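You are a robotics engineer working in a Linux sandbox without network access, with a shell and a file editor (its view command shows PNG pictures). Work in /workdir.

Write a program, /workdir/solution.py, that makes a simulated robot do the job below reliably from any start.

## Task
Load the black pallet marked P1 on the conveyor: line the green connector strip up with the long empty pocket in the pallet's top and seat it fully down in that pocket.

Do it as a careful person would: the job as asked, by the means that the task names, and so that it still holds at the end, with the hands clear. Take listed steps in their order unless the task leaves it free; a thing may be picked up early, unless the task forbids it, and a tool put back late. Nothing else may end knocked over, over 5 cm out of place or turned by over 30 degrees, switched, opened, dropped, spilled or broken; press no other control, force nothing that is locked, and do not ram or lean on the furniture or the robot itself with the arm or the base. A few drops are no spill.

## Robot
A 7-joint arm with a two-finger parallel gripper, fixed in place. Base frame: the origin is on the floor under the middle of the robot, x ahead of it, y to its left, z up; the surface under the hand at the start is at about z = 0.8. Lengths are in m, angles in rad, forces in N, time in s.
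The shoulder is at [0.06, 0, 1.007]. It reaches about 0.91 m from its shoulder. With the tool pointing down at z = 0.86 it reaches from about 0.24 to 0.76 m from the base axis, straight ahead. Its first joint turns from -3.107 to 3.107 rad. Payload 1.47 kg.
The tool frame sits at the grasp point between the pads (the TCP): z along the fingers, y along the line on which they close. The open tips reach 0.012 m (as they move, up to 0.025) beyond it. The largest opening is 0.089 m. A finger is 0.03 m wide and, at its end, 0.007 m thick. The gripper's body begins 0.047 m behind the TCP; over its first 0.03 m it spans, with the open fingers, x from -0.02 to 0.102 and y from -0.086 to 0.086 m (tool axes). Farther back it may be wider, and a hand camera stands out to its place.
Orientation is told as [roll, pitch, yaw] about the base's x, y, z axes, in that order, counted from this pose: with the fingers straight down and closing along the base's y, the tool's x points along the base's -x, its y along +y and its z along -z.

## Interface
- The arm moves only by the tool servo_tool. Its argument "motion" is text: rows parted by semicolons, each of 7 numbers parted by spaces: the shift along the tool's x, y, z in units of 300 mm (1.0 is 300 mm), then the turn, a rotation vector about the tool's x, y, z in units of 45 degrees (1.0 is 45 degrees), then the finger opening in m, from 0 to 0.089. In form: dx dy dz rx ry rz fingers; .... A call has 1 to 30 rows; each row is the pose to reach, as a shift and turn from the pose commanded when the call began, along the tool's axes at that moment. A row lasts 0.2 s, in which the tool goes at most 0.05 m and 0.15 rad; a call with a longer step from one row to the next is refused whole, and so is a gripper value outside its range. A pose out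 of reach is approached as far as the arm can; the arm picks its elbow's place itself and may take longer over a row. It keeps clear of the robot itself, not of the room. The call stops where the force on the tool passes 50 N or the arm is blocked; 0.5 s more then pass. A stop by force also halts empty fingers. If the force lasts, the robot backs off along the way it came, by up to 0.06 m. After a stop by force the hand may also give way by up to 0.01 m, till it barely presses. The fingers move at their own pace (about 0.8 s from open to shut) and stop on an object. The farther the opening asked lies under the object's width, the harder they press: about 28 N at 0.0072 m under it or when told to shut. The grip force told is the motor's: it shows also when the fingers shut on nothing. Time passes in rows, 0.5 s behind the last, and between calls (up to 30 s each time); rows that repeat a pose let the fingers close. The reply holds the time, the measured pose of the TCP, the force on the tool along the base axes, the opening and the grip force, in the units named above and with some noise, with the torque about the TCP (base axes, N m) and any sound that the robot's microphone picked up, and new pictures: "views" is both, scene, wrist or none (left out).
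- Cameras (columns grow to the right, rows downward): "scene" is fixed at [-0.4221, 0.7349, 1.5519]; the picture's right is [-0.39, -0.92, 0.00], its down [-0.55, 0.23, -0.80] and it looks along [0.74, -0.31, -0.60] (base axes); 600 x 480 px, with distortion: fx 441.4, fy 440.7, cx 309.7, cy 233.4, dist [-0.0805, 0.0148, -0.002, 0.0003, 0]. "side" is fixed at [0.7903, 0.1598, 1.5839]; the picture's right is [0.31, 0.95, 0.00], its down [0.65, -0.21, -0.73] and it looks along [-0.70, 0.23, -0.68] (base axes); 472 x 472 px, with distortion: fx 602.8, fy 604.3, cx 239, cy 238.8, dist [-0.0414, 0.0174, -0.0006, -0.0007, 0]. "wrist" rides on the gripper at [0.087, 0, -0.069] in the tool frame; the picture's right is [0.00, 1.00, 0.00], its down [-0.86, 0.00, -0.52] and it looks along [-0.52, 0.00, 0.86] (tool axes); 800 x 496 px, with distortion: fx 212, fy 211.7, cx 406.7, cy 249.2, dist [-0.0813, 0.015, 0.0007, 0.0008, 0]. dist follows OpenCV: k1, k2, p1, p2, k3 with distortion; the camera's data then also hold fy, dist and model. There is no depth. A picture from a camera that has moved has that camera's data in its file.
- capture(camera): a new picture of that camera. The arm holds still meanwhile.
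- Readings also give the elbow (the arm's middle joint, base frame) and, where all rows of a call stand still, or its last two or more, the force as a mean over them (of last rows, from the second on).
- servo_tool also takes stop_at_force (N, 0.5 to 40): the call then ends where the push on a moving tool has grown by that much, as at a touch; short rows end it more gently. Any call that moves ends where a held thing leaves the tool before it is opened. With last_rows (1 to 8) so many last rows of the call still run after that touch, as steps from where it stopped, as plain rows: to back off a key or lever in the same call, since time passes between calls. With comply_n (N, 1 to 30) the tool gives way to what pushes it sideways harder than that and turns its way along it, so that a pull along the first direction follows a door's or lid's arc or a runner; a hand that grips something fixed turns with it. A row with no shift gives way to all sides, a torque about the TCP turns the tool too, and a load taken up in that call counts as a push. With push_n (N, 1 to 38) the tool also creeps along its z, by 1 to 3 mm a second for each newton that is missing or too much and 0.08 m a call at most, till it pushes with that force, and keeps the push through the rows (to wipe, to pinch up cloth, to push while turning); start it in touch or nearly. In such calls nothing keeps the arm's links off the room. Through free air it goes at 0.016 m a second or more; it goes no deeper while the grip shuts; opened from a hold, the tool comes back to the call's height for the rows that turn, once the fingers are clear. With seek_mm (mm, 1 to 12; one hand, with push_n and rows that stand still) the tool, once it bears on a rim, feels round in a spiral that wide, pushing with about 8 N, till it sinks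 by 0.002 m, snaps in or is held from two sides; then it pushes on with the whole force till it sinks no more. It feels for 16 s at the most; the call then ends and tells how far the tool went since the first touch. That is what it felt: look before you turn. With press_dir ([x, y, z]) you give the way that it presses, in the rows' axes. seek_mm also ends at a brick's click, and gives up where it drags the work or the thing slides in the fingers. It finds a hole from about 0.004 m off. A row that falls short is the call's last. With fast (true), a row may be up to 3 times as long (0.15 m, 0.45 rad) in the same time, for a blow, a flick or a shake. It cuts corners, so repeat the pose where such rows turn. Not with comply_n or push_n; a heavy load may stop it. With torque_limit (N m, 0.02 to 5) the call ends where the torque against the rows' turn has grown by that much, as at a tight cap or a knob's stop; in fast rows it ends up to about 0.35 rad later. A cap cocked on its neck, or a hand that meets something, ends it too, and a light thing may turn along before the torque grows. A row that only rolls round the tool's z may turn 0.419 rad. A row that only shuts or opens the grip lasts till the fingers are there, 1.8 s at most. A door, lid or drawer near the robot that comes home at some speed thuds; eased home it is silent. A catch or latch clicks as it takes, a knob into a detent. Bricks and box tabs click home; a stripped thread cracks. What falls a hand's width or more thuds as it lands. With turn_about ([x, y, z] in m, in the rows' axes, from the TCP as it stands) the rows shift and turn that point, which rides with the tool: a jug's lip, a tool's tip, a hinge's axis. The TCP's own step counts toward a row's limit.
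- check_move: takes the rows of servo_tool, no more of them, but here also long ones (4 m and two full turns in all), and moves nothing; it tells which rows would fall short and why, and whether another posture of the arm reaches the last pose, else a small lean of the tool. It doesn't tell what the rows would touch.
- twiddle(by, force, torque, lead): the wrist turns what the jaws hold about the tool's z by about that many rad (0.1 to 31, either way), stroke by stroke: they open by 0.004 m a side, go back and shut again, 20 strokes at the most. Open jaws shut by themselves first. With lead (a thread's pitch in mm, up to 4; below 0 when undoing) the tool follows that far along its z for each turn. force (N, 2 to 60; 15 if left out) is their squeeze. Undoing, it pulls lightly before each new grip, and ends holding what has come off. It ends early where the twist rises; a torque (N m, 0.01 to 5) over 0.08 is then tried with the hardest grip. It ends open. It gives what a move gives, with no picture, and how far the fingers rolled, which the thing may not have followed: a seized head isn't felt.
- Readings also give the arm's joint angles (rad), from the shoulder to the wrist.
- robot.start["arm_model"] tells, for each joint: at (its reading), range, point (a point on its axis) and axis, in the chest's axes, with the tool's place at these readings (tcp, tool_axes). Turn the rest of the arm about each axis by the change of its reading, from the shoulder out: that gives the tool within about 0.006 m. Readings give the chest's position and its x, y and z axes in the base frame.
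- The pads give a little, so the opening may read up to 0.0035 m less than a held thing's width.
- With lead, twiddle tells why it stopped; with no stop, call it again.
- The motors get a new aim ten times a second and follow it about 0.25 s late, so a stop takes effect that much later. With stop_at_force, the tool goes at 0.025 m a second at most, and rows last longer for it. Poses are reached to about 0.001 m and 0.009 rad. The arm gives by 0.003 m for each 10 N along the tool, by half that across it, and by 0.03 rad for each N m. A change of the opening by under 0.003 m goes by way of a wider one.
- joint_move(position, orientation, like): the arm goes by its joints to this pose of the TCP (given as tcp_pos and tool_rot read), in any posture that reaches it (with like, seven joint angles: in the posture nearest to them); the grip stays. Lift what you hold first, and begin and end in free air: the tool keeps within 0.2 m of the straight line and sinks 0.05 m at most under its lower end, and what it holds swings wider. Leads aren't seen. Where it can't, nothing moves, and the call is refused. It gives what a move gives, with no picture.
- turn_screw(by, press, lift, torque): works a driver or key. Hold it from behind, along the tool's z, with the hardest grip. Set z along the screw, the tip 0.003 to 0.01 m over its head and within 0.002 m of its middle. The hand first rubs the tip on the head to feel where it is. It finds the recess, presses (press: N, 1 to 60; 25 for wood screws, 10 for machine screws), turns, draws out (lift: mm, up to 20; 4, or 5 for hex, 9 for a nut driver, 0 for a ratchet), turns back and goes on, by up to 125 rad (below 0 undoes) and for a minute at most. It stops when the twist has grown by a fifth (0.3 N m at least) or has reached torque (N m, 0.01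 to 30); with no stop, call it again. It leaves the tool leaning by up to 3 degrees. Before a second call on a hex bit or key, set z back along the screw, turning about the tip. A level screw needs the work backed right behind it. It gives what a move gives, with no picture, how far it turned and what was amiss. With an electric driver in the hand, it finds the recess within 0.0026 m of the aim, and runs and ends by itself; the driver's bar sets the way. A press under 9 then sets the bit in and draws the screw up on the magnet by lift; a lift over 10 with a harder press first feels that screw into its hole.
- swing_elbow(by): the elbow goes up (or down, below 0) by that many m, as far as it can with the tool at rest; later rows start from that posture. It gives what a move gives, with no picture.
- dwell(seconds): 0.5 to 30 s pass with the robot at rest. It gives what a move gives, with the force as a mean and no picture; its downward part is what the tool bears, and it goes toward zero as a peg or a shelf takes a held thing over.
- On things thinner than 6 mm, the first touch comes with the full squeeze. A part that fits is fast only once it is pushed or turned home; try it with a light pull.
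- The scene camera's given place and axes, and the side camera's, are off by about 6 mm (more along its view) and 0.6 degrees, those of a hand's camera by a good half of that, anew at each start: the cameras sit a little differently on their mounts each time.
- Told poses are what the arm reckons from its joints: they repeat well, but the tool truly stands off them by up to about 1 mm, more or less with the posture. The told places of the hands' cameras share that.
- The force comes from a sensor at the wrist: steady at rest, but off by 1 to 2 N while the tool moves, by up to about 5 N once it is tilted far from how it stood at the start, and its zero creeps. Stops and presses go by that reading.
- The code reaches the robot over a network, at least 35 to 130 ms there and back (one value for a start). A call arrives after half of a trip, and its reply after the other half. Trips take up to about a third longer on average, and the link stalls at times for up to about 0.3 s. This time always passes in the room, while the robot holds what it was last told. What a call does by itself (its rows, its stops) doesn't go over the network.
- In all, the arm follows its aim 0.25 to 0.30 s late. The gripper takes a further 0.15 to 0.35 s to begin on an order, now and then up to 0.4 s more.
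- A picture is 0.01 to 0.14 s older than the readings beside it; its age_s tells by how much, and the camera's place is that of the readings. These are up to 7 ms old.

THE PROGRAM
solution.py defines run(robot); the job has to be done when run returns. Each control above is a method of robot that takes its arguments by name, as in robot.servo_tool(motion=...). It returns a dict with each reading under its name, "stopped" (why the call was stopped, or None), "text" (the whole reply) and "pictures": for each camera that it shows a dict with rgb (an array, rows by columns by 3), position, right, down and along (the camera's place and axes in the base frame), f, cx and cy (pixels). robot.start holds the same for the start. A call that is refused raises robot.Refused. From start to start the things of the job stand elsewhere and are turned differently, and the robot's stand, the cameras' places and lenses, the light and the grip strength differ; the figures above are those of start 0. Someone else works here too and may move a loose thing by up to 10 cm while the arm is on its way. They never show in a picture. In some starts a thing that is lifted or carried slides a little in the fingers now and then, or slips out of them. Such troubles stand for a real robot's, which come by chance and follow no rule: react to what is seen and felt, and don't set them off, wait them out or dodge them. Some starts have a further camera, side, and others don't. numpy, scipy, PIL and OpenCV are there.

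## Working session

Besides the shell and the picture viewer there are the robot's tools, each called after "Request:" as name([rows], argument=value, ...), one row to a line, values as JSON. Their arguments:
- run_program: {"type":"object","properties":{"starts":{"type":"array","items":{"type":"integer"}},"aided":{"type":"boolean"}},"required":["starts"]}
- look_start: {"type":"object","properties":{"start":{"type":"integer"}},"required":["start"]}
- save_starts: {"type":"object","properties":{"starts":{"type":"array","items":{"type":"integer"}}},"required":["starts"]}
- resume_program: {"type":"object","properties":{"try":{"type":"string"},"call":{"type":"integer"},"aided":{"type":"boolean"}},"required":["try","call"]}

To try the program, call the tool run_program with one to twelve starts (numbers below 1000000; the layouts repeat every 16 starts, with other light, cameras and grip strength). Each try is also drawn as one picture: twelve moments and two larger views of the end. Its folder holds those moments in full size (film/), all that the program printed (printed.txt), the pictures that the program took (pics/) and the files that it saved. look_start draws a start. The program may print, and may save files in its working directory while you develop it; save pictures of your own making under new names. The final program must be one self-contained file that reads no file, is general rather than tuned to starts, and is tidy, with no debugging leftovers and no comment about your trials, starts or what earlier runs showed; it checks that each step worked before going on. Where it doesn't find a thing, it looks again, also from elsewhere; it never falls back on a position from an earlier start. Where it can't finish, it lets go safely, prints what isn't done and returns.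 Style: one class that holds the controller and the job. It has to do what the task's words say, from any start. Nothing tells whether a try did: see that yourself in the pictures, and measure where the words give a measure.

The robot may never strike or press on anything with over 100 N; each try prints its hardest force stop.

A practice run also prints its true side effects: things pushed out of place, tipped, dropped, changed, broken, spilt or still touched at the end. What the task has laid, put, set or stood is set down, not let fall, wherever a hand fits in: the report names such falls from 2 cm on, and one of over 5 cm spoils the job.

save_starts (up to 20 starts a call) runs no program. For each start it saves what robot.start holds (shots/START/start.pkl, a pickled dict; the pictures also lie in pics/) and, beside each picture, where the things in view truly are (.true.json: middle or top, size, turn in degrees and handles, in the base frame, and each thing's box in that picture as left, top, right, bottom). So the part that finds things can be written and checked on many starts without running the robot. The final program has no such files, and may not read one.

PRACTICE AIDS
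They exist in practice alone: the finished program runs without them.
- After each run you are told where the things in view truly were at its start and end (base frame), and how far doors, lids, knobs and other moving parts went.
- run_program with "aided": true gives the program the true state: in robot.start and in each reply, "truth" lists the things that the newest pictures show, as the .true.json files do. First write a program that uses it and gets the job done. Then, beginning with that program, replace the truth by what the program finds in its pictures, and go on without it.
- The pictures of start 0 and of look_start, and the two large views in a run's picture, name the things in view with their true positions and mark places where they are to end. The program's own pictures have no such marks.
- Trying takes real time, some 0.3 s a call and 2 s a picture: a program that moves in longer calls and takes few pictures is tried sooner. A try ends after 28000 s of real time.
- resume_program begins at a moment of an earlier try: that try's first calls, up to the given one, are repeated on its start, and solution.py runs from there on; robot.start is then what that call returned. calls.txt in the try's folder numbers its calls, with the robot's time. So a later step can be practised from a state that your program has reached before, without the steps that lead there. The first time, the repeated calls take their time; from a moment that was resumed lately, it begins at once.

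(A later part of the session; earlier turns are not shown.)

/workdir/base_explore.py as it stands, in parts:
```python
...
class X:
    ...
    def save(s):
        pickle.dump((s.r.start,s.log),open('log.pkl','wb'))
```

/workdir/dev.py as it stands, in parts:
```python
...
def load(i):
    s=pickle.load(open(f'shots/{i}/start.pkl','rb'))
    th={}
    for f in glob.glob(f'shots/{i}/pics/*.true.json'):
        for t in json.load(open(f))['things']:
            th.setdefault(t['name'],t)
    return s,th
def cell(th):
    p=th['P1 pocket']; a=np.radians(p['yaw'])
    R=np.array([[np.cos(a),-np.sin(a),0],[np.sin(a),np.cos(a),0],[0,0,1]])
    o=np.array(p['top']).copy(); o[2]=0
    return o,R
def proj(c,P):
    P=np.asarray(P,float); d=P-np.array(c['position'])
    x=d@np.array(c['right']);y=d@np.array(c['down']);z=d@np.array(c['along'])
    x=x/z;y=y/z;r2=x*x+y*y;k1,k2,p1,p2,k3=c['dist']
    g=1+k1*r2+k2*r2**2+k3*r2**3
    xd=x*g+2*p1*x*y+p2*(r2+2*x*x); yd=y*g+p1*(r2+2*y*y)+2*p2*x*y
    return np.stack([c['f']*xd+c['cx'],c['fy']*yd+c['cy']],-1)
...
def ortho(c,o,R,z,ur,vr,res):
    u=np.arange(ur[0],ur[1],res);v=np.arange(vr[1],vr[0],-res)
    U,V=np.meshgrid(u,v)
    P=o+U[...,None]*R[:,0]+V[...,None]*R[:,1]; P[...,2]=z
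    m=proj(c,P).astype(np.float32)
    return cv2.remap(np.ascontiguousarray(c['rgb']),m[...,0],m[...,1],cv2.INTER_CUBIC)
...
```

View /workdir/runs/004_start15/film.png

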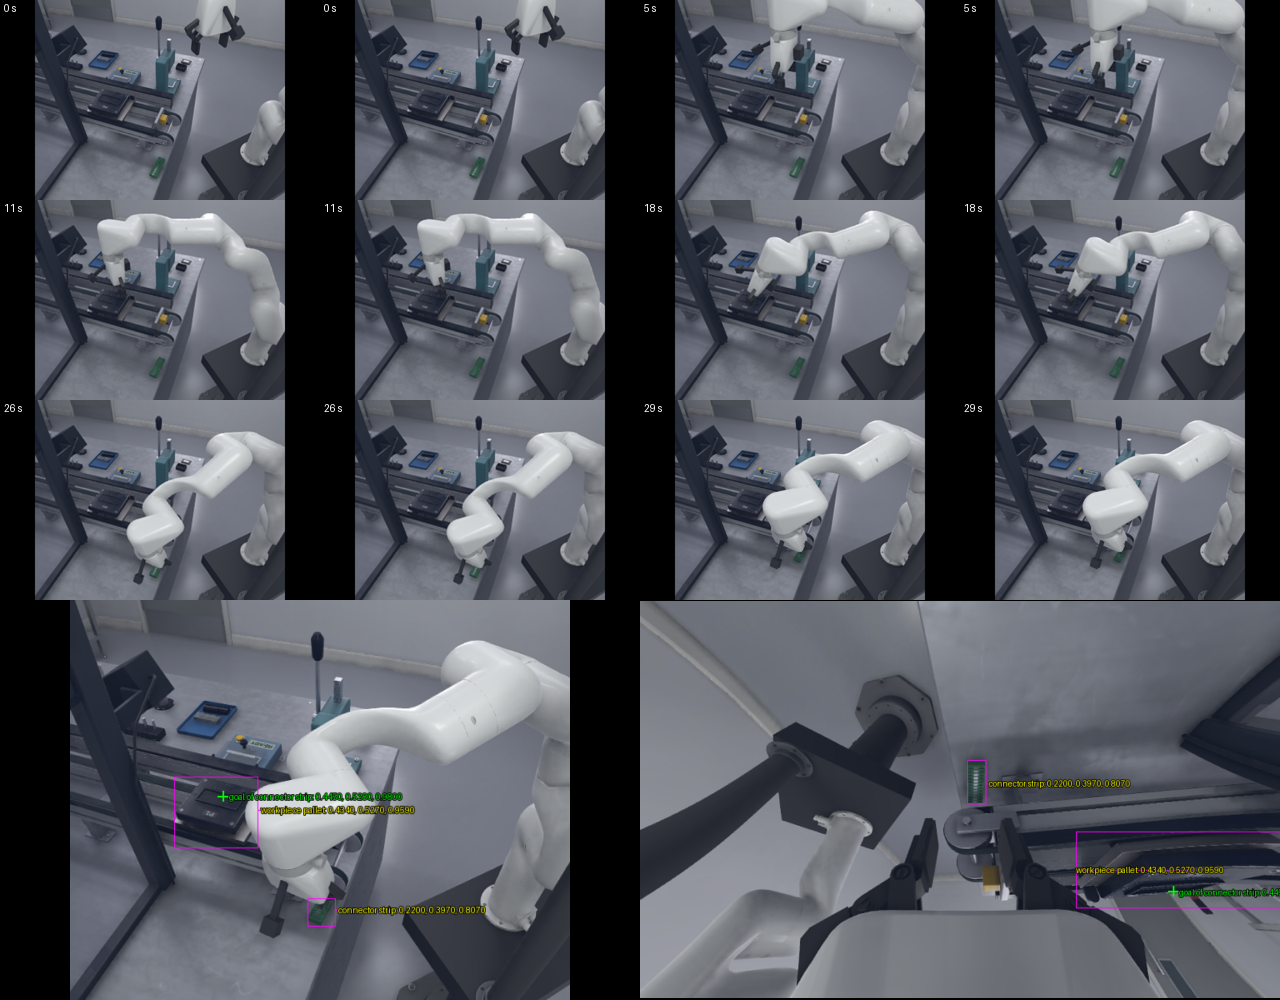

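View /workdir/runs/004_start13/film.png

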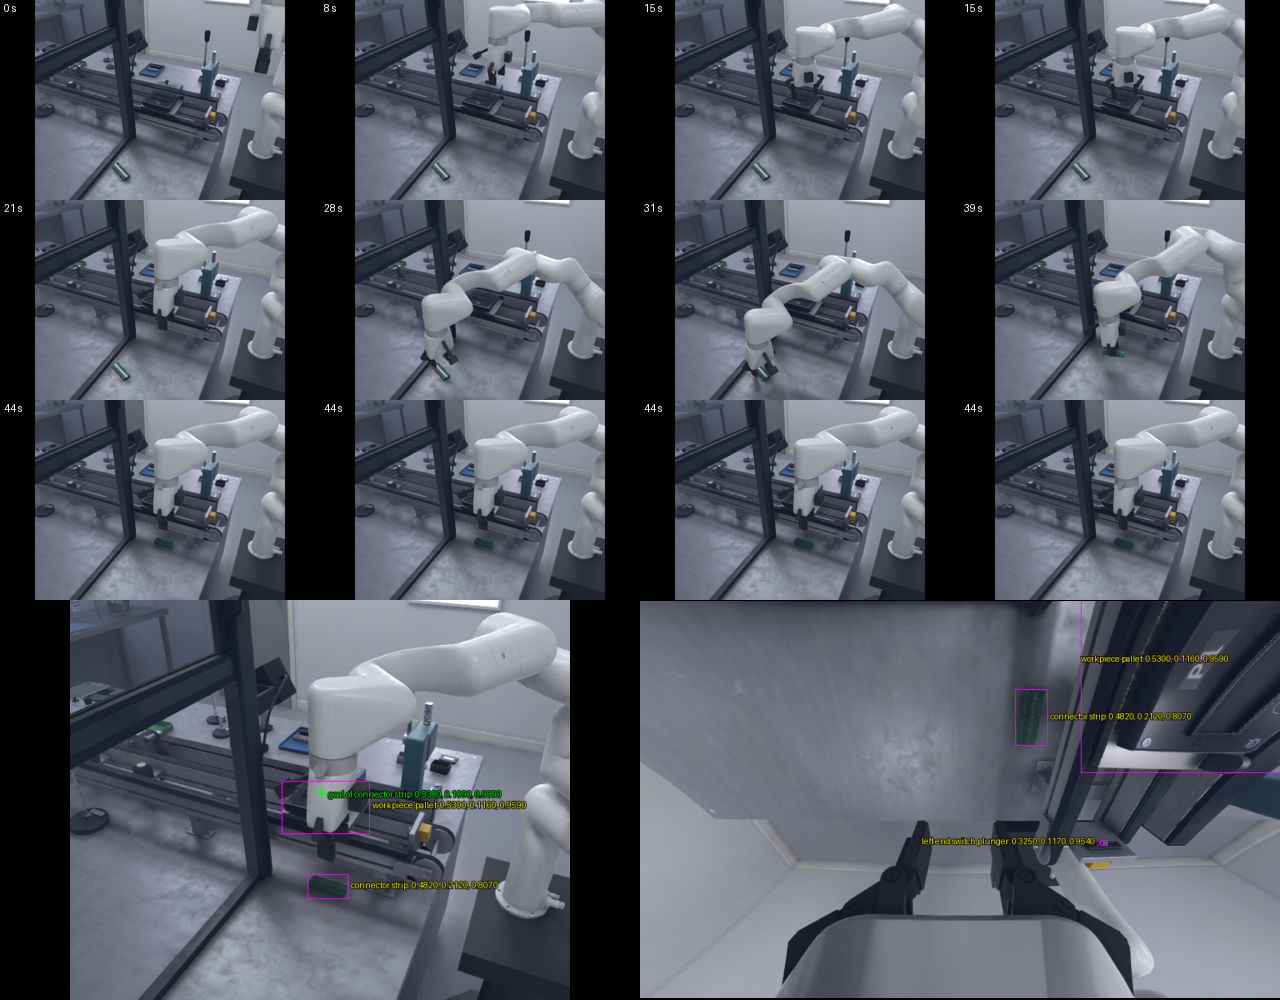

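```bash
cd /workdir; cat > vis0.py <<'E'
from dev import *
from scipy.spatial.transform import Rotation as Rot
from scipy.optimize import least_squares
DOWN=np.diag([-1.,1,-1])
def turn(a): return Rot.from_euler('z',a).as_matrix()
def corrected(c,m):
    A=np.stack([c['right'],c['down'],c['along']],1)
    B=A@Rot.from_rotvec(m[3:]).as_matrix()
    return dict(c,position=np.array(c['position'])+A@m[:3],right=B[:,0],down=B[:,1],along=B[:,2])
def logs(run,s):
    st,log=pickle.load(open(f'runs/{run}_start{s}/log.pkl','rb'))
    th={t['name']:t for t in st['truth']}
    return st,log,th
E
python3 -c "
from vis0 import *
from PIL import Image
ims=[]
for s in (1,2,10,13):
    st,log,th=logs('004',s);o,R=cell(th)
    for n,c,r,l in log:
        if n in('p1','p3','p4'):
            im=ortho(r['pictures'][c],o,R,0.98,(-.075,.075),(-.062,.066),.0003)
            ims.append((255*(im/255.)**.6).astype(np.uint8))
Image.fromarray(np.vstack([np.hstack(ims[i:i+3]) for i in (0,3,6,9)])).save('/tmp/o.png')
"
```

```text
(no output)
```

View /tmp/o.png

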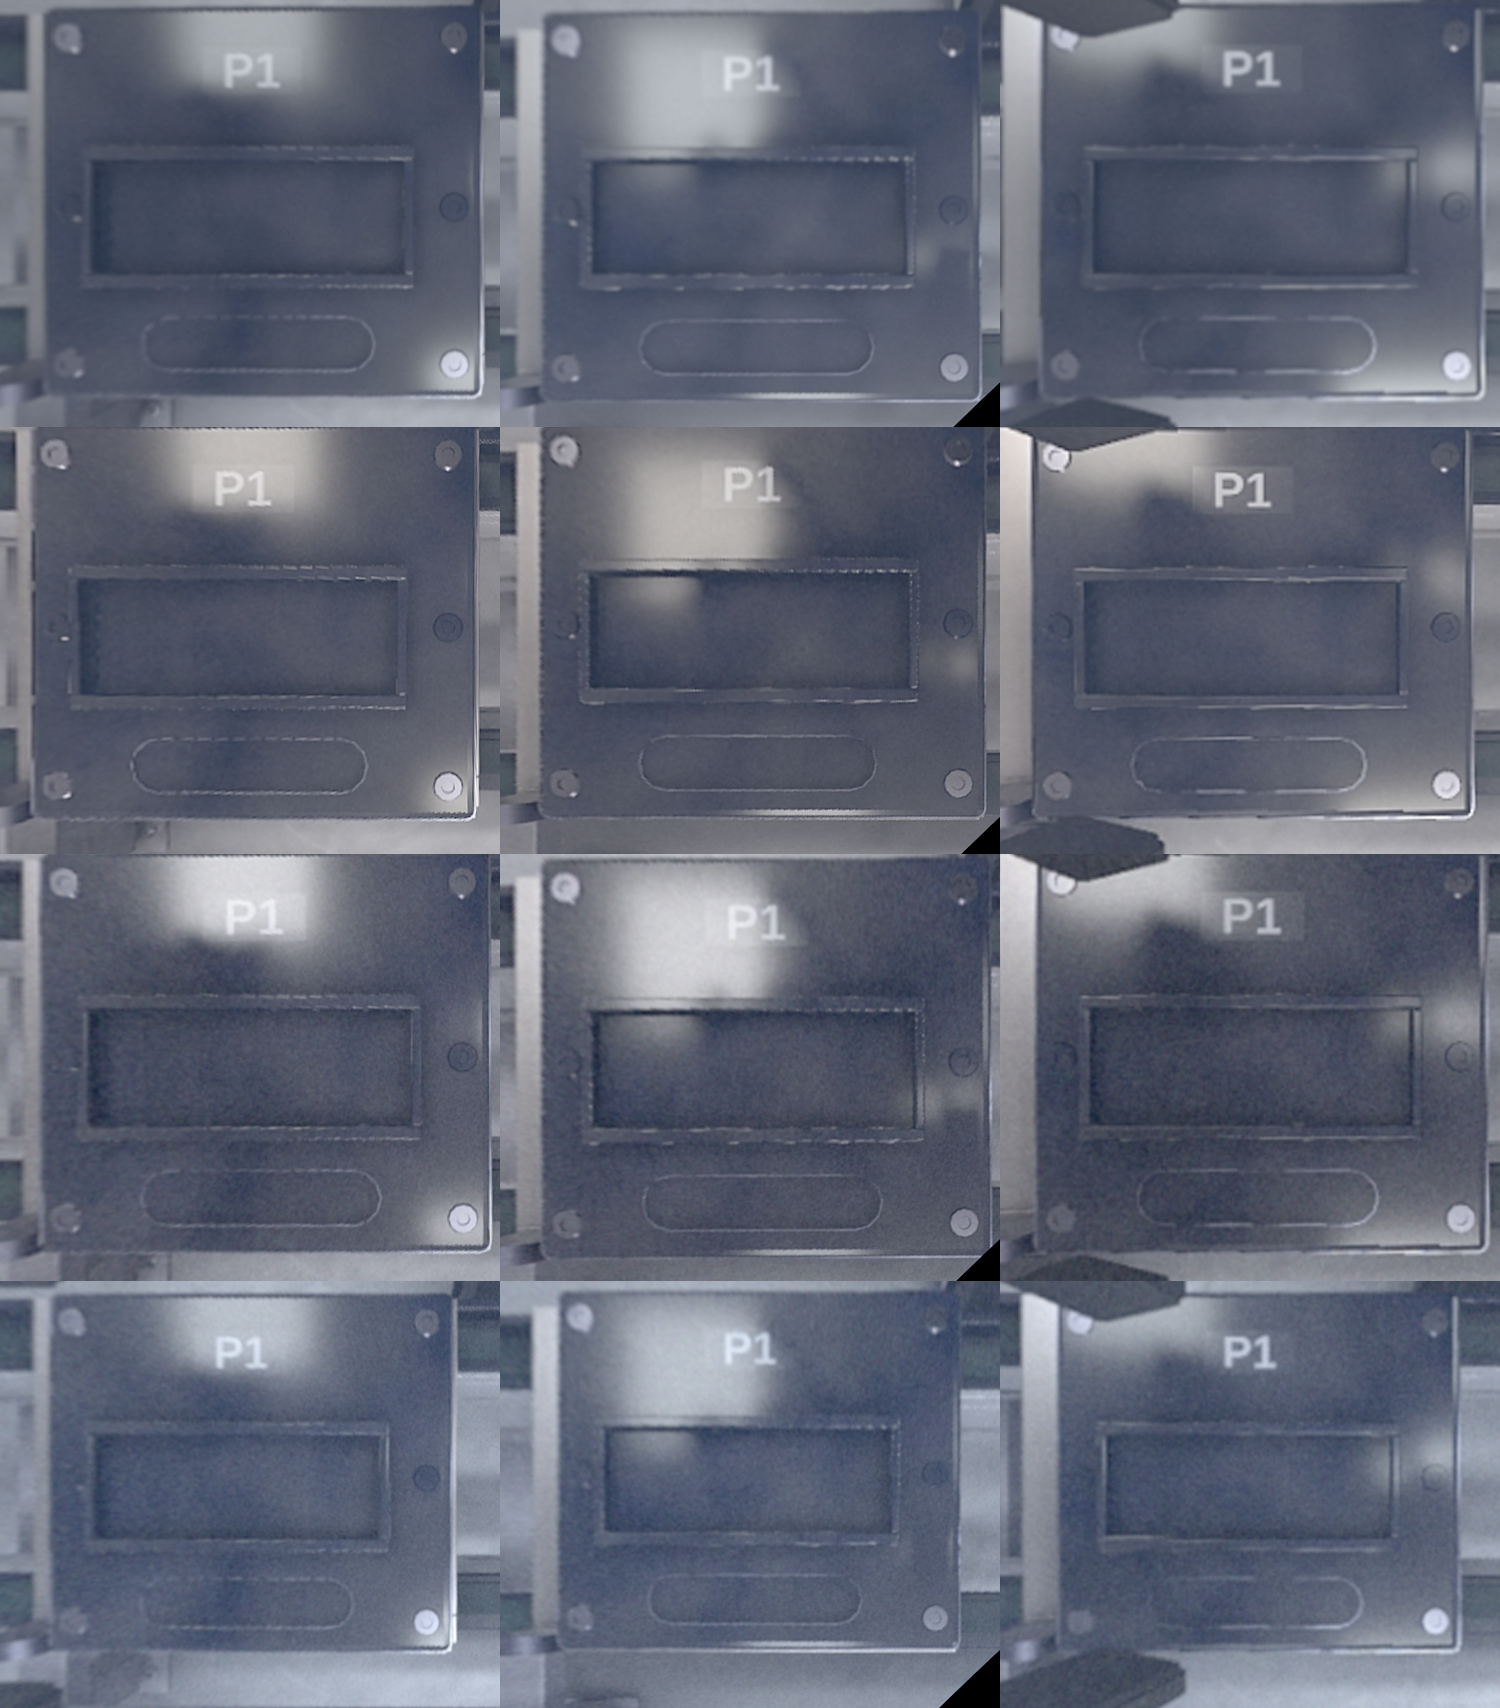

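```bash
cd /workdir; cat > vis1.py <<'E'
from vis0 import *
M=dict(sx=.0575,sy1=.0495,sy0=-.0475,ov=-.0405,ol=.0265,orad=.0082,tx=0,ty=.0405,rim=.004,px=.0635,py1=.058,py0=-.056,wall=.003)
def tensor(img,sig,eps,smooth):
    g=cv2.GaussianBlur(img.astype(np.float32),(0,0),sig)
    gx=cv2.Sobel(g,cv2.CV_32F,1,0)/8;gy=cv2.Sobel(g,cv2.CV_32F,0,1)/8
    T=cv2.GaussianBlur(np.dstack([gx*gx-gy*gy,2*gx*gy,gx*gx+gy*gy]),(0,0),smooth)
    e=T[...,2:]
    if eps is None: eps=4*np.median(e[e>0])
    return np.ascontiguousarray(T[...,:2]/np.sqrt((e+eps)*(cv2.GaussianBlur(e,(0,0),4*smooth)[...,None]+eps)))
def drawing(eye,res,half):
    k=4;n=int(round(2*half/res))+1
    im=np.zeros((n*k,n*k),np.uint8)
    def px(P,z=0):
        P=np.array(P,float);P=eye[:2]+(P-eye[:2])*eye[2]/(eye[2]-z)
        return np.round(((P+half)/res*k+(k-1)/2)*16).astype(np.int32)
    def line(P,w,z=0,closed=False,c=255): cv2.polylines(im,[px(P,z)],closed,c,max(1,int(round(w/res*k))),cv2.LINE_AA,4)
    t=np.linspace(-np.pi/2,np.pi/2,24);arc=np.c_[np.cos(t),np.sin(t)]
    cv2.fillPoly(im,[px([(-M['px'],M['py0']),(M['px'],M['py0']),(M['px'],M['py1']),(-M['px'],M['py1'])])],100,cv2.LINE_AA,4)
    for x in (-M['sx'],M['sx']):
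        for y in (M['sy0'],0,M['sy1']): cv2.fillPoly(im,[px(np.r_[arc,-arc]*.0039+(x,y))],200,cv2.LINE_AA,4)
    e=arc*M['orad']+(M['ol'],0);line(np.r_[e,-e]+(0,M['ov']),.0005,closed=True)
    T=np.array([M['tx'],M['ty']])
    line(np.r_[[(-.0068,-.0042),(-.0068,.0042)],(arc*.0026+(-.003,.0016))[::-1],[(-.0068,-.001)]]+T,.002)
    line(np.array([(.0028,.0028),(.0052,.0044),(.0052,-.0043)])+T,.0019);line(np.array([(.0026,-.0044),(.0078,-.0044)])+T,.0016)
    for a,b,s in ((.0455,.0165,-1),(.0455+M['wall'],.0165+M['wall'],1)):
        C=np.array([(a,-b),(a,b),(-a,b),(-a,-b)]);line(C,.0005,M['rim'],True)
        for i,nrm in enumerate(np.array([(1,0),(0,1),(-1,0),(0,-1)])):
            if s*(eye[:2]-C[i])@nrm>0 : line([C[i],C[(i+1)%4]],.0005,c=50)
    return cv2.resize(im,(n,n),interpolation=cv2.INTER_AREA)
def plan_view(c,pal,res,half):
    g=np.arange(int(round(2*half/res))+1)*res-half
    U,V=np.meshgrid(g,g);P=np.dstack([U,V,0*U])@turn(pal[3]).T+pal[:3]
    m=proj(c,P).astype(np.float32)
    return cv2.remap(np.log(c['rgb'].astype(np.float32).mean(2)+25),m[...,0],m[...,1],cv2.INTER_CUBIC,borderMode=cv2.BORDER_REPLICATE)
def peak(S):
    y,x=np.unravel_index(S.argmax(),S.shape);d=[]
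    if not(0<x<S.shape[1]-1 and 0<y<S.shape[0]-1): return None,0
    for a,b,c in (S[y,x-1:x+2],S[y-1:y+2,x]): d.append(.5*(a-c)/(a-2*b+c-1e-12))
    return np.array([x,y])+d-(np.array(S.shape[::-1])-1)/2,S[y,x]
def parts():
    P=[(x,y,.0055,.0055) for x in (-M['sx'],M['sx']) for y in (M['sy0'],0,M['sy1'])]
    P+=[(s*M['ol'],M['ov'],.014,.011) for s in (-1,1)]+[(0,M['ty'],.011,.008)]
    P+=[(s*.038,t*.012,.014,.012) for s in (-1,1) for t in (-1,1)]
    return P
def marks(c,pal,win):
    res,half=.0004,.08
    eye=(c['position']-pal[:3])@turn(pal[3])
    T=tensor(plan_view(c,pal,res,half),.9,None,1.0);D=tensor(drawing(eye,res,half),.9,30,1.0)
    out=[];w=int(round(win/res))
    for k,(x,y,a,b) in enumerate(parts()):
        i0,i1,j0,j1=[int(round((v+half)/res)) for v in (x-a,x+a,y-b,y+b)]
        d,s=peak(cv2.matchTemplate(T[j0-w:j1+w+1,i0-w:i1+w+1],D[j0:j1+1,i0:i1+1],cv2.TM_CCORR_NORMED))
        if s>.3: out.append((k,np.array([x,y,0]),proj(c,pal[:3]+turn(pal[3])@[x+d[0]*res,y+d[1]*res,0]),s,d*res))
    return out
def whole(c,pal,win,dzs,das,res=.001):
    half=.068;best=(0,)
    eye=(c['position']-pal[:3])@turn(pal[3]);D=tensor(drawing(eye,res,half),.7,30,1.)
    for dz in dzs:
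        for da in das:
            q=pal+[0,0,dz,da]
            d,s=peak(cv2.matchTemplate(tensor(plan_view(c,q,res,half+win),.7,None,1.),D,cv2.TM_CCORR_NORMED))
            if s>best[0]: best=(s,q+[*turn(q[3])@[*d*res,0],0])
    return best
def bundle(obs,pal,m):
    def res(x):
        r=[x[4:7]/.006*.3,x[7:]/.008*.3]
        for c,P,px in obs: r.append((proj(corrected(c,x[4:]),P@turn(x[3]).T+x[:3])-px).ravel())
        return np.concatenate(r)
    x=least_squares(res,np.r_[pal,m],loss='soft_l1',f_scale=.5,x_scale=.01).x
    return x[:4],x[4:],res(x)[6:].reshape(-1,2)
def survey(cams,pal,verbose=False):
    m=np.zeros(6);obs=[]
    Q=np.array([(-.05,-.05,0),(.05,-.05,0),(.05,.05,0),(-.05,.05,0)])
    for c in cams:
        s,q=whole(c,pal,.025,np.arange(-.012,.0121,.004),np.radians([-3,-1.5,0,1.5,3]))
        if verbose: print('  ',round(s,2),((q-pal)*1000).round(1))
        obs.append((c,Q,proj(c,Q@turn(q[3]).T+q[:3])))
    pal,m,r=bundle(obs,pal,m)
    for win in (.003,.002,.0016):
        mk=[marks(corrected(c,m),pal,win) for c in cams]
        obs=[(c,np.array([k[1] for k in a]),np.array([k[2] for k in a])) for c,a in zip(cams,mk) if a]
        pal,m,r=bundle(obs,pal,m)
    return pal,m,r,mk
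if __name__=='__main__':
    from PIL import Image
    acc=[];D={}
    for s in (0,1,2,10,13,15):
        st,log,th=logs('004',s);t=np.array([*th['P1 pocket']['top'],np.radians(th['P1 pocket']['yaw'])])
        cams=[r['pictures'][c] for n,c,r,l in log if n[0]=='p']
        pal,m,r,mk=survey(cams,t+[.008,-.006,0,.02],s==13)
        print(s,((pal-t)*1000).round(2),(m*1000).round(1),len(r),np.median(np.hypot(*r.T)).round(2),np.percentile(np.hypot(*r.T),90).round(2))
        for a in mk:
            for k in a: D.setdefault(k[0],[]).append([*k[4]*1000,k[3]])
        acc+=[plan_view(corrected(c,m),pal,.0002,.075) for c in cams]
    for k in sorted(D): print(k,np.round(parts()[k][:2],4),len(D[k]),np.median(D[k],0).round(2),np.std(D[k],0).round(2))
    a=np.mean([x-cv2.GaussianBlur(x,(0,0),25) for x in acc],0);a=np.clip(128+a*400,0,255).astype(np.uint8)
    d=drawing(np.array([.04,0,.12]),.0002,.075)
    Image.fromarray(np.hstack([np.dstack([a]*3),np.dstack([a,a//2+d//2,a])])[::-1]).save('/tmp/o.png')
E
time python3 vis1.py
```

```text
0 [-0.35  5.18  1.61  2.15] [ 2.4  2.9 -1.4  3.6  5.8  2.1] 40 0.98 1.94
1 [-1.68  4.22  1.64 -1.2 ] [-0.1  0.6  0.8 -4.6  1.9  1.2] 41 0.86 1.83
2 [ 2.85  3.75  0.65 -5.03] [ 1.8 -3.   1.6 -2.4  5.5  6.8] 42 0.95 1.95
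10 [-1.9   4.39  0.38 -0.4 ] [0.8 1.2 5.3 1.5 1.3 1.5] 42 0.82 2.13
   0.63 [-12.3  14.7  -8.  -26.2]
   0.66 [-11.2  14.1  -8.  -26.2]
   0.63 [-13.    9.3  -8.  -26.2]
   0.67 [ -7.8  16.2  -8.  -26.2]
   0.59 [-7.2 13.6 -8.   0. ]
13 [1.59 4.8  0.63 3.44] [  2.   -0.1 -11.5  -0.9   8.8  -1.9] 38 0.88 1.79
15 [-1.07  3.83  1.37  2.46] [ -1.8   1.2 -10.1  -2.6   1.7   0.4] 40 0.87 1.77
0 [-0.0575 -0.0475] 30 [0.23 0.21 0.73] [0.47 0.27 0.11]
1 [-0.0575  0.    ] 21 [-0.3   0.18  0.44] [0.95 0.64 0.05]
2 [-0.0575  0.0495] 29 [-0.01  0.43  0.81] [0.43 0.37 0.12]
3 [ 0.0575 -0.0475] 30 [0.39 0.36 0.93] [0.21 0.27 0.03]
4 [0.0575 0.    ] 30 [-0.08 -0.25  0.71] [0.35 0.24 0.08]
5 [0.0575 0.0495] 30 [-0.05  0.24  0.72] [0.2  0.49 0.15]
6 [-0.0265 -0.0405] 30 [-0.07 -0.5   0.7 ] [0.42 0.19 0.15]
7 [ 0.0265 -0.0405] 29 [-1.14 -0.49  0.84] [0.18 0.2  0.05]
9 [-0.038 -0.012] 14 [ 0.9  -0.06  0.63] [0.77 0.33 0.05]
real	0m21.280s
user	0m20.934s
sys	0m0.796s
```

View /tmp/o.png

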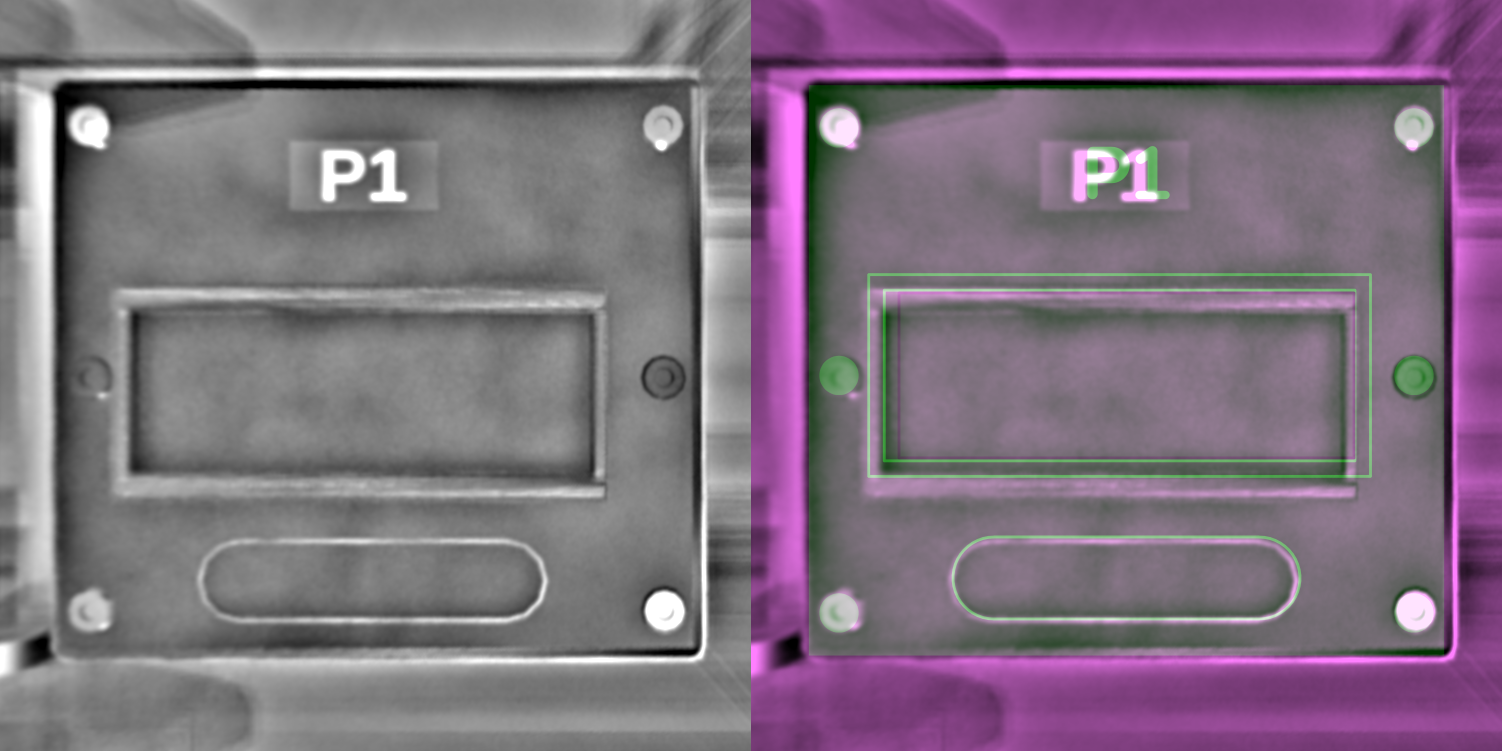

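```bash
cd /workdir; python3 - <<'E'
import re
s=open('vis1.py').read()
s=s.replace("M=dict(sx=.0575,sy1=.0495,sy0=-.0475,ov=-.0405,ol=.0265,orad=.0082,tx=0,ty=.0405,rim=.004,px=.0635,py1=.058,py0=-.056,wall=.003)",
"M=dict(cx=.0022,sx=.0575,sy1=.0535,sym=.0035,sy0=-.0435,sz=.001,ox=.0016,ov=-.0372,ol=.026,orad=.0081,tx=0,ty=.0436,rim=.004,px=.064,py1=.0615,py0=-.0525,wall=.003,wally=.0035,a=.0455,b=.0165)")
s=s.replace("px([(-M['px'],M['py0']),(M['px'],M['py0']),(M['px'],M['py1']),(-M['px'],M['py1'])])","px(np.array([(-M['px'],M['py0']),(M['px'],M['py0']),(M['px'],M['py1']),(-M['px'],M['py1'])])+(M['cx'],0))")
s=s.replace("for y in (M['sy0'],0,M['sy1']): cv2.fillPoly(im,[px(np.r_[arc,-arc]*.0039+(x,y))]","for y in (M['sy0'],M['sym'],M['sy1']): cv2.fillPoly(im,[px(np.r_[arc,-arc]*.0039+(x+M['cx'],y),M['sz'])]")
s=s.replace("+(0,M['ov'])","+(M['ox'],M['ov'])")
s=s.replace("((.0455,.0165,-1),(.0455+M['wall'],.0165+M['wall'],1))","((M['a'],M['b'],-1),(M['a']+M['wall'],M['b']+M['wally'],1))")
s=s.replace("P=[(x,y,.0055,.0055) for x in (-M['sx'],M['sx']) for y in (M['sy0'],0,M['sy1'])]","P=[(x+M['cx'],y,.0055,.0055) for x in (-M['sx'],M['sx']) for y in (M['sy0'],M['sym'],M['sy1'])]")
s=s.replace("T=np.array([M['tx'],M['ty']])","T=np.array([M['tx'],M['ty']])")
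s=s.replace("[(-.0068,-.0042),(-.0068,.0042)],(arc*.0026+(-.003,.0016))[::-1],[(-.0068,-.001)]","[(-.0073,-.0042),(-.0073,.0043)],(arc*.0027+(-.0032,.0016))[::-1],[(-.0073,-.0011)]")
open('vis1.py','w').write(s)
E
python3 vis1.py
```

```text
0 [0.95 1.2  1.46 0.19] [ 3.4  3.  -2.1  4.1 -0.3  1.4] 59 0.73 1.22
1 [-0.46  0.09  0.72  0.53] [ 0.1  0.5  0.8 -3.5  1.2  0.1] 60 0.64 1.27
2 [ 0.77  0.03  0.11 -4.15] [ 2.2 -3.1  1.4 -2.4  3.3  5.6] 61 0.59 1.15
10 [-0.5   0.44  0.18  0.97] [ 1.6  1.   4.6  1.6 -2.4 -0.5] 59 0.64 1.18
   0.72 [-14.3  11.2  -8.  -26.2]
   0.7 [-13.6  10.8  -8.  -26.2]
   0.68 [-14.9   5.8  -8.  -26.2]
   0.73 [ -9.6  13.3  -8.  -26.2]
   0.64 [ -9.6  10.8 -12.    0. ]
13 [-0.47  0.88  0.36  1.96] [  2.8  -0.5 -12.   -3.9   5.1  -1.6] 58 0.58 1.09
15 [ 0.25 -0.17  1.18  0.63] [ -1.    1.8 -10.8   0.1  -2.7   0.7] 60 0.6 1.3
0 [-0.0553 -0.0435] 27 [ 0.54 -0.02  0.78] [0.44 0.27 0.11]
1 [-0.0553  0.0035] 6 [0.86 0.3  0.53] [0.55 0.7  0.05]
2 [-0.0553  0.0535] 28 [0.32 0.01 0.8 ] [0.4  0.26 0.13]
3 [ 0.0597 -0.0435] 30 [0.23 0.08 0.95] [0.15 0.14 0.03]
4 [0.0597 0.0035] 30 [-0.19 -0.15  0.71] [0.25 0.25 0.11]
5 [0.0597 0.0535] 28 [ 0.02 -0.11  0.75] [0.23 0.46 0.13]
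6 [-0.026  -0.0372] 30 [-0.42 -0.33  0.71] [0.32 0.14 0.15]
7 [ 0.026  -0.0372] 30 [ 0.09 -0.33  0.86] [0.19 0.13 0.06]
8 [0.     0.0436] 30 [-0.36  0.58  0.87] [0.14 0.17 0.08]
9 [-0.038 -0.012] 29 [0.12 0.1  0.71] [0.27 0.22 0.07]
10 [-0.038  0.012] 30 [0.11 0.33 0.7 ] [0.31 0.23 0.06]
11 [ 0.038 -0.012] 29 [-0.25  0.12  0.7 ] [0.32 0.13 0.07]
12 [0.038 0.012] 30 [-0.17  0.06  0.7 ] [0.4  0.26 0.04]
```

View /tmp/o.png

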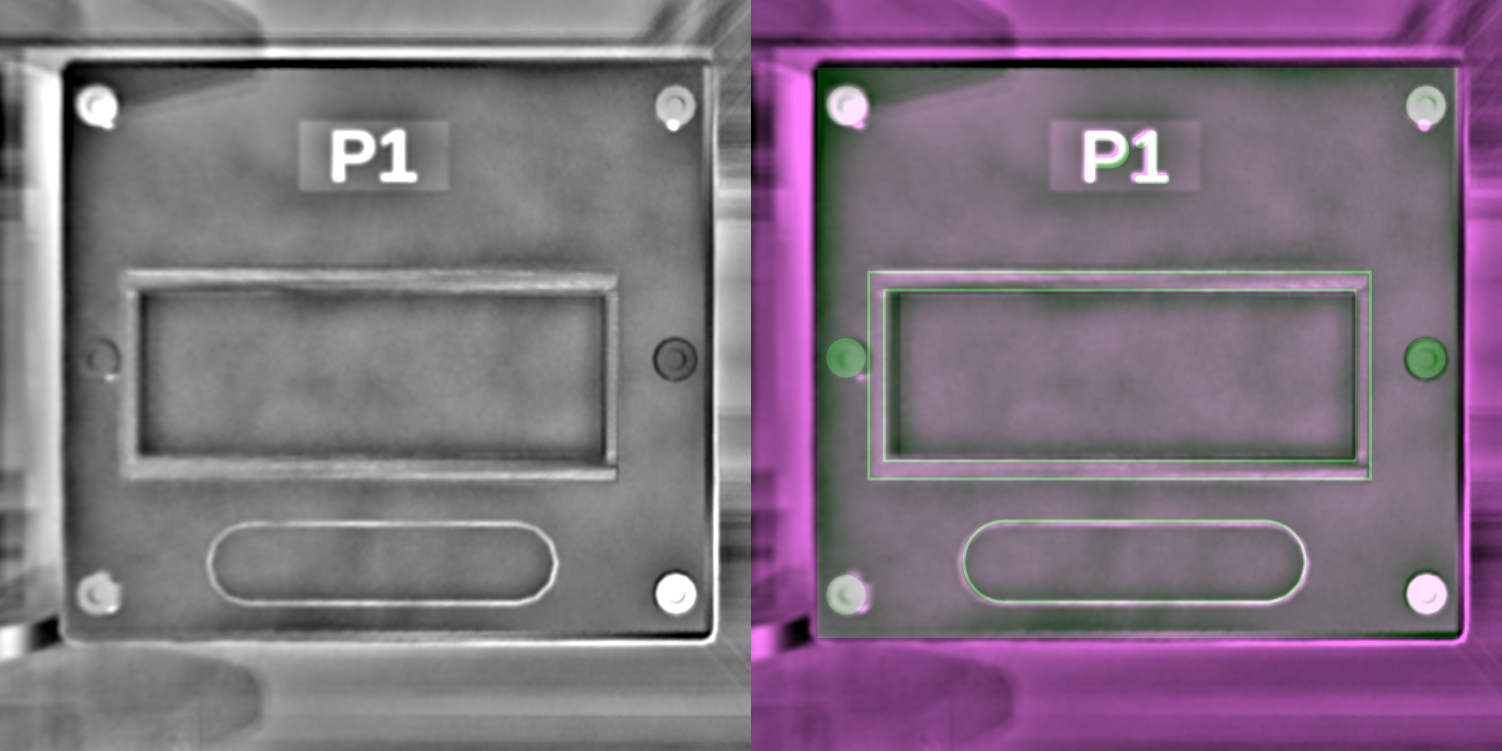

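```bash
cd /workdir; cat > vis2.py <<'E'
from vis1 import *
import vis1
data=[]
for s in (0,1,2,10,13,15):
    st,log,th=logs('004',s);t=np.array([*th['P1 pocket']['top'],np.radians(th['P1 pocket']['yaw'])])
    cams=[r['pictures'][c] for n,c,r,l in log if n[0]=='p']
    pal,m,r,mk=survey(cams,t);data.append((cams,pal,m,mk,t))
n=len(parts())
def res(x):
    L=x[:3*n].reshape(n,3);r=[L.ravel()/.003*.1,L[9:,:2].mean(0)/1e-5,L[6:8,2]/1e-4,[(L[9,1]+L[10,1]-L[11,1]-L[12,1])/1e-4]]
    for i,(cams,_,_,mk,t) in enumerate(data):
        y=x[3*n+10*i:3*n+10*i+10]
        r+=[y[4:7]/.006*.3,y[7:]/.008*.3]
        for c,a in zip(cams,mk):
            P=np.array([k[1]+L[k[0]] for k in a]);px=np.array([k[2] for k in a])
            r.append((proj(corrected(c,y[4:]),P@turn(y[3]).T+y[:3])-px).ravel())
    return np.concatenate(r)
x0=np.concatenate([np.zeros(3*n)]+[np.r_[d[1],d[2]] for d in data])
x=least_squares(res,x0,loss='soft_l1',f_scale=.5,x_scale=.01).x
for k in range(n): print(k,np.round(parts()[k][:2],4),(x[3*k:3*k+3]*1000).round(2))
for i,d in enumerate(data):
    y=x[3*n+10*i:3*n+10*i+10];print(((y[:4]-d[4])*1000).round(2),(y[4:]*1000).round(1))
print(np.median(abs(res(x0))),np.median(abs(res(x))))
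E
python3 vis2.py
```

```text
0 [-0.0553 -0.0435] [-0.81 -1.01 -1.7 ]
1 [-0.0553  0.0035] [-1.18  0.3  -3.33]
2 [-0.0553  0.0535] [-0.59  0.42 -0.91]
3 [ 0.0597 -0.0435] [ 0.65 -0.38 -0.25]
4 [0.0597 0.0035] [ 0.36 -0.3  -0.95]
5 [0.0597 0.0535] [ 0.82  0.76 -2.41]
6 [-0.026  -0.0372] [-0.56 -0.76 -0.01]
7 [ 0.026  -0.0372] [ 0.22 -0.68  0.01]
8 [0.     0.0436] [-0.35  0.55  0.08]
9 [-0.038 -0.012] [ 0.01 -0.19  0.25]
10 [-0.038  0.012] [0.02 0.19 0.17]
11 [ 0.038 -0.012] [-0.08 -0.07  0.41]
12 [0.038 0.012] [0.05 0.07 0.08]
[0.92 1.31 0.92 0.42] [ 3.1  2.6 -2.4  2.6  2.2  1.9]
[-0.6   0.23  0.43  1.28] [-0.2  0.3  0.4 -4.9  3.2 -0.4]
[ 0.81  0.21 -0.25 -3.28] [ 1.9 -3.4  1.  -3.5  5.6  5.4]
[-0.63  0.63 -0.06  1.39] [ 1.2  0.8  4.1  0.5 -0.4 -0.7]
[-0.43  1.03 -0.02  2.36] [  2.7  -0.7 -12.5  -4.7   6.5  -2.1]
[0.14 0.01 0.78 1.15] [ -1.4   1.5 -11.2  -1.   -0.3   1. ]
0.30954949633630235 0.18043644589960195
```

```bash
cd /workdir; sed -i 's/^M=dict.*/M=dict(cx=.0023,sx=.0579,sy1=.0539,sym=.0034,sy0=-.0439,sz=0,ox=.0014,ov=-.0379,ol=.0264,orad=.0081,tx=-.00035,ty=.0442,rim=.004,px=.0645,py1=.062,py0=-.053,wall=.003,wally=.0035,a=.0455,b=.0166)/' vis1.py; sed -i 's/L\[6:8,2\]\/1e-4/L[:9,2]\/1e-4/' vis2.py; python3 vis2.py; python3 -c "
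from vis1 import *
from PIL import Image
ims=[];cal={}
for s in (0,1,2,10,13,15):
    st,log,th=logs('004',s);t=np.array([*th['P1 pocket']['top'],np.radians(th['P1 pocket']['yaw'])])
    cams=[r['pictures'][c] for n,c,r,l in log if n[0]=='p']
    pal,m,r,mk=survey(cams,t);cal[s]=(pal,m)
    row=[]
    for n,c,r,l in log:
        if n in('s3','h3','r1') and c=='wrist' and s in(0,2,10):
            S=[t for t in r['truth'] if t['name']=='connector strip'][0];cen=np.array(S['centre'])
            cam=corrected(r['pictures'][c],m);a=np.radians(S['yaw'])
            if (cam['position']-cen)@turn(a)[:,0]<0:a+=np.pi
            im=ortho(cam,cen,turn(a),cen[2]+.0075,(-.055,.06),(-.025,.025),.0002)
            row.append((255*(im/255.)**.6).astype(np.uint8))
    if row: ims.append(np.hstack(row))
pickle.dump(cal,open('cal004.pkl','wb'))
Image.fromarray(np.vstack(ims)).save('/tmp/o.png')
"
```

```text
0 [-0.0556 -0.0439] [-0.08 -0.45 -0.01]
1 [-0.0556  0.0034] [0.46 0.29 0.  ]
2 [-0.0556  0.0539] [-0.47  0.09  0.  ]
3 [ 0.0602 -0.0439] [ 0.32 -0.16  0.02]
4 [0.0602 0.0034] [-0.15 -0.15 -0.  ]
5 [0.0602 0.0539] [ 0.02 -0.   -0.01]
6 [-0.0264 -0.0379] [ 0.03 -0.09 -0.  ]
7 [ 0.0264 -0.0379] [0.1  0.01 0.01]
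8 [0.     0.0442] [-0.02 -0.    0.  ]
9 [-0.038 -0.012] [-0.04 -0.12  0.25]
10 [-0.038  0.012] [-0.01  0.12  0.29]
11 [ 0.038 -0.012] [-0.03  0.01  0.42]
12 [0.038 0.012] [ 0.07 -0.01  0.26]
[ 0.86  1.28  0.74 -0.48] [ 3.2  2.5 -2.3  2.   1.4  2.5]
[-0.61  0.24  0.3   0.05] [-0.1  0.2  0.4 -4.8  2.3  0. ]
[ 0.82  0.22 -0.38 -4.71] [ 2.  -3.4  1.  -3.7  4.5  5.9]
[-0.64  0.61 -0.15  0.32] [ 1.4  0.8  4.1  0.3 -1.5 -0.4]
[-0.42  1.07 -0.33  0.96] [  2.8  -0.9 -12.3  -5.    5.5  -1.6]
[ 0.14 -0.02  0.74  0.66] [ -1.3   1.4 -11.3  -1.7  -1.1   0.8]
0.21114361409213508 0.1891092358887363
```

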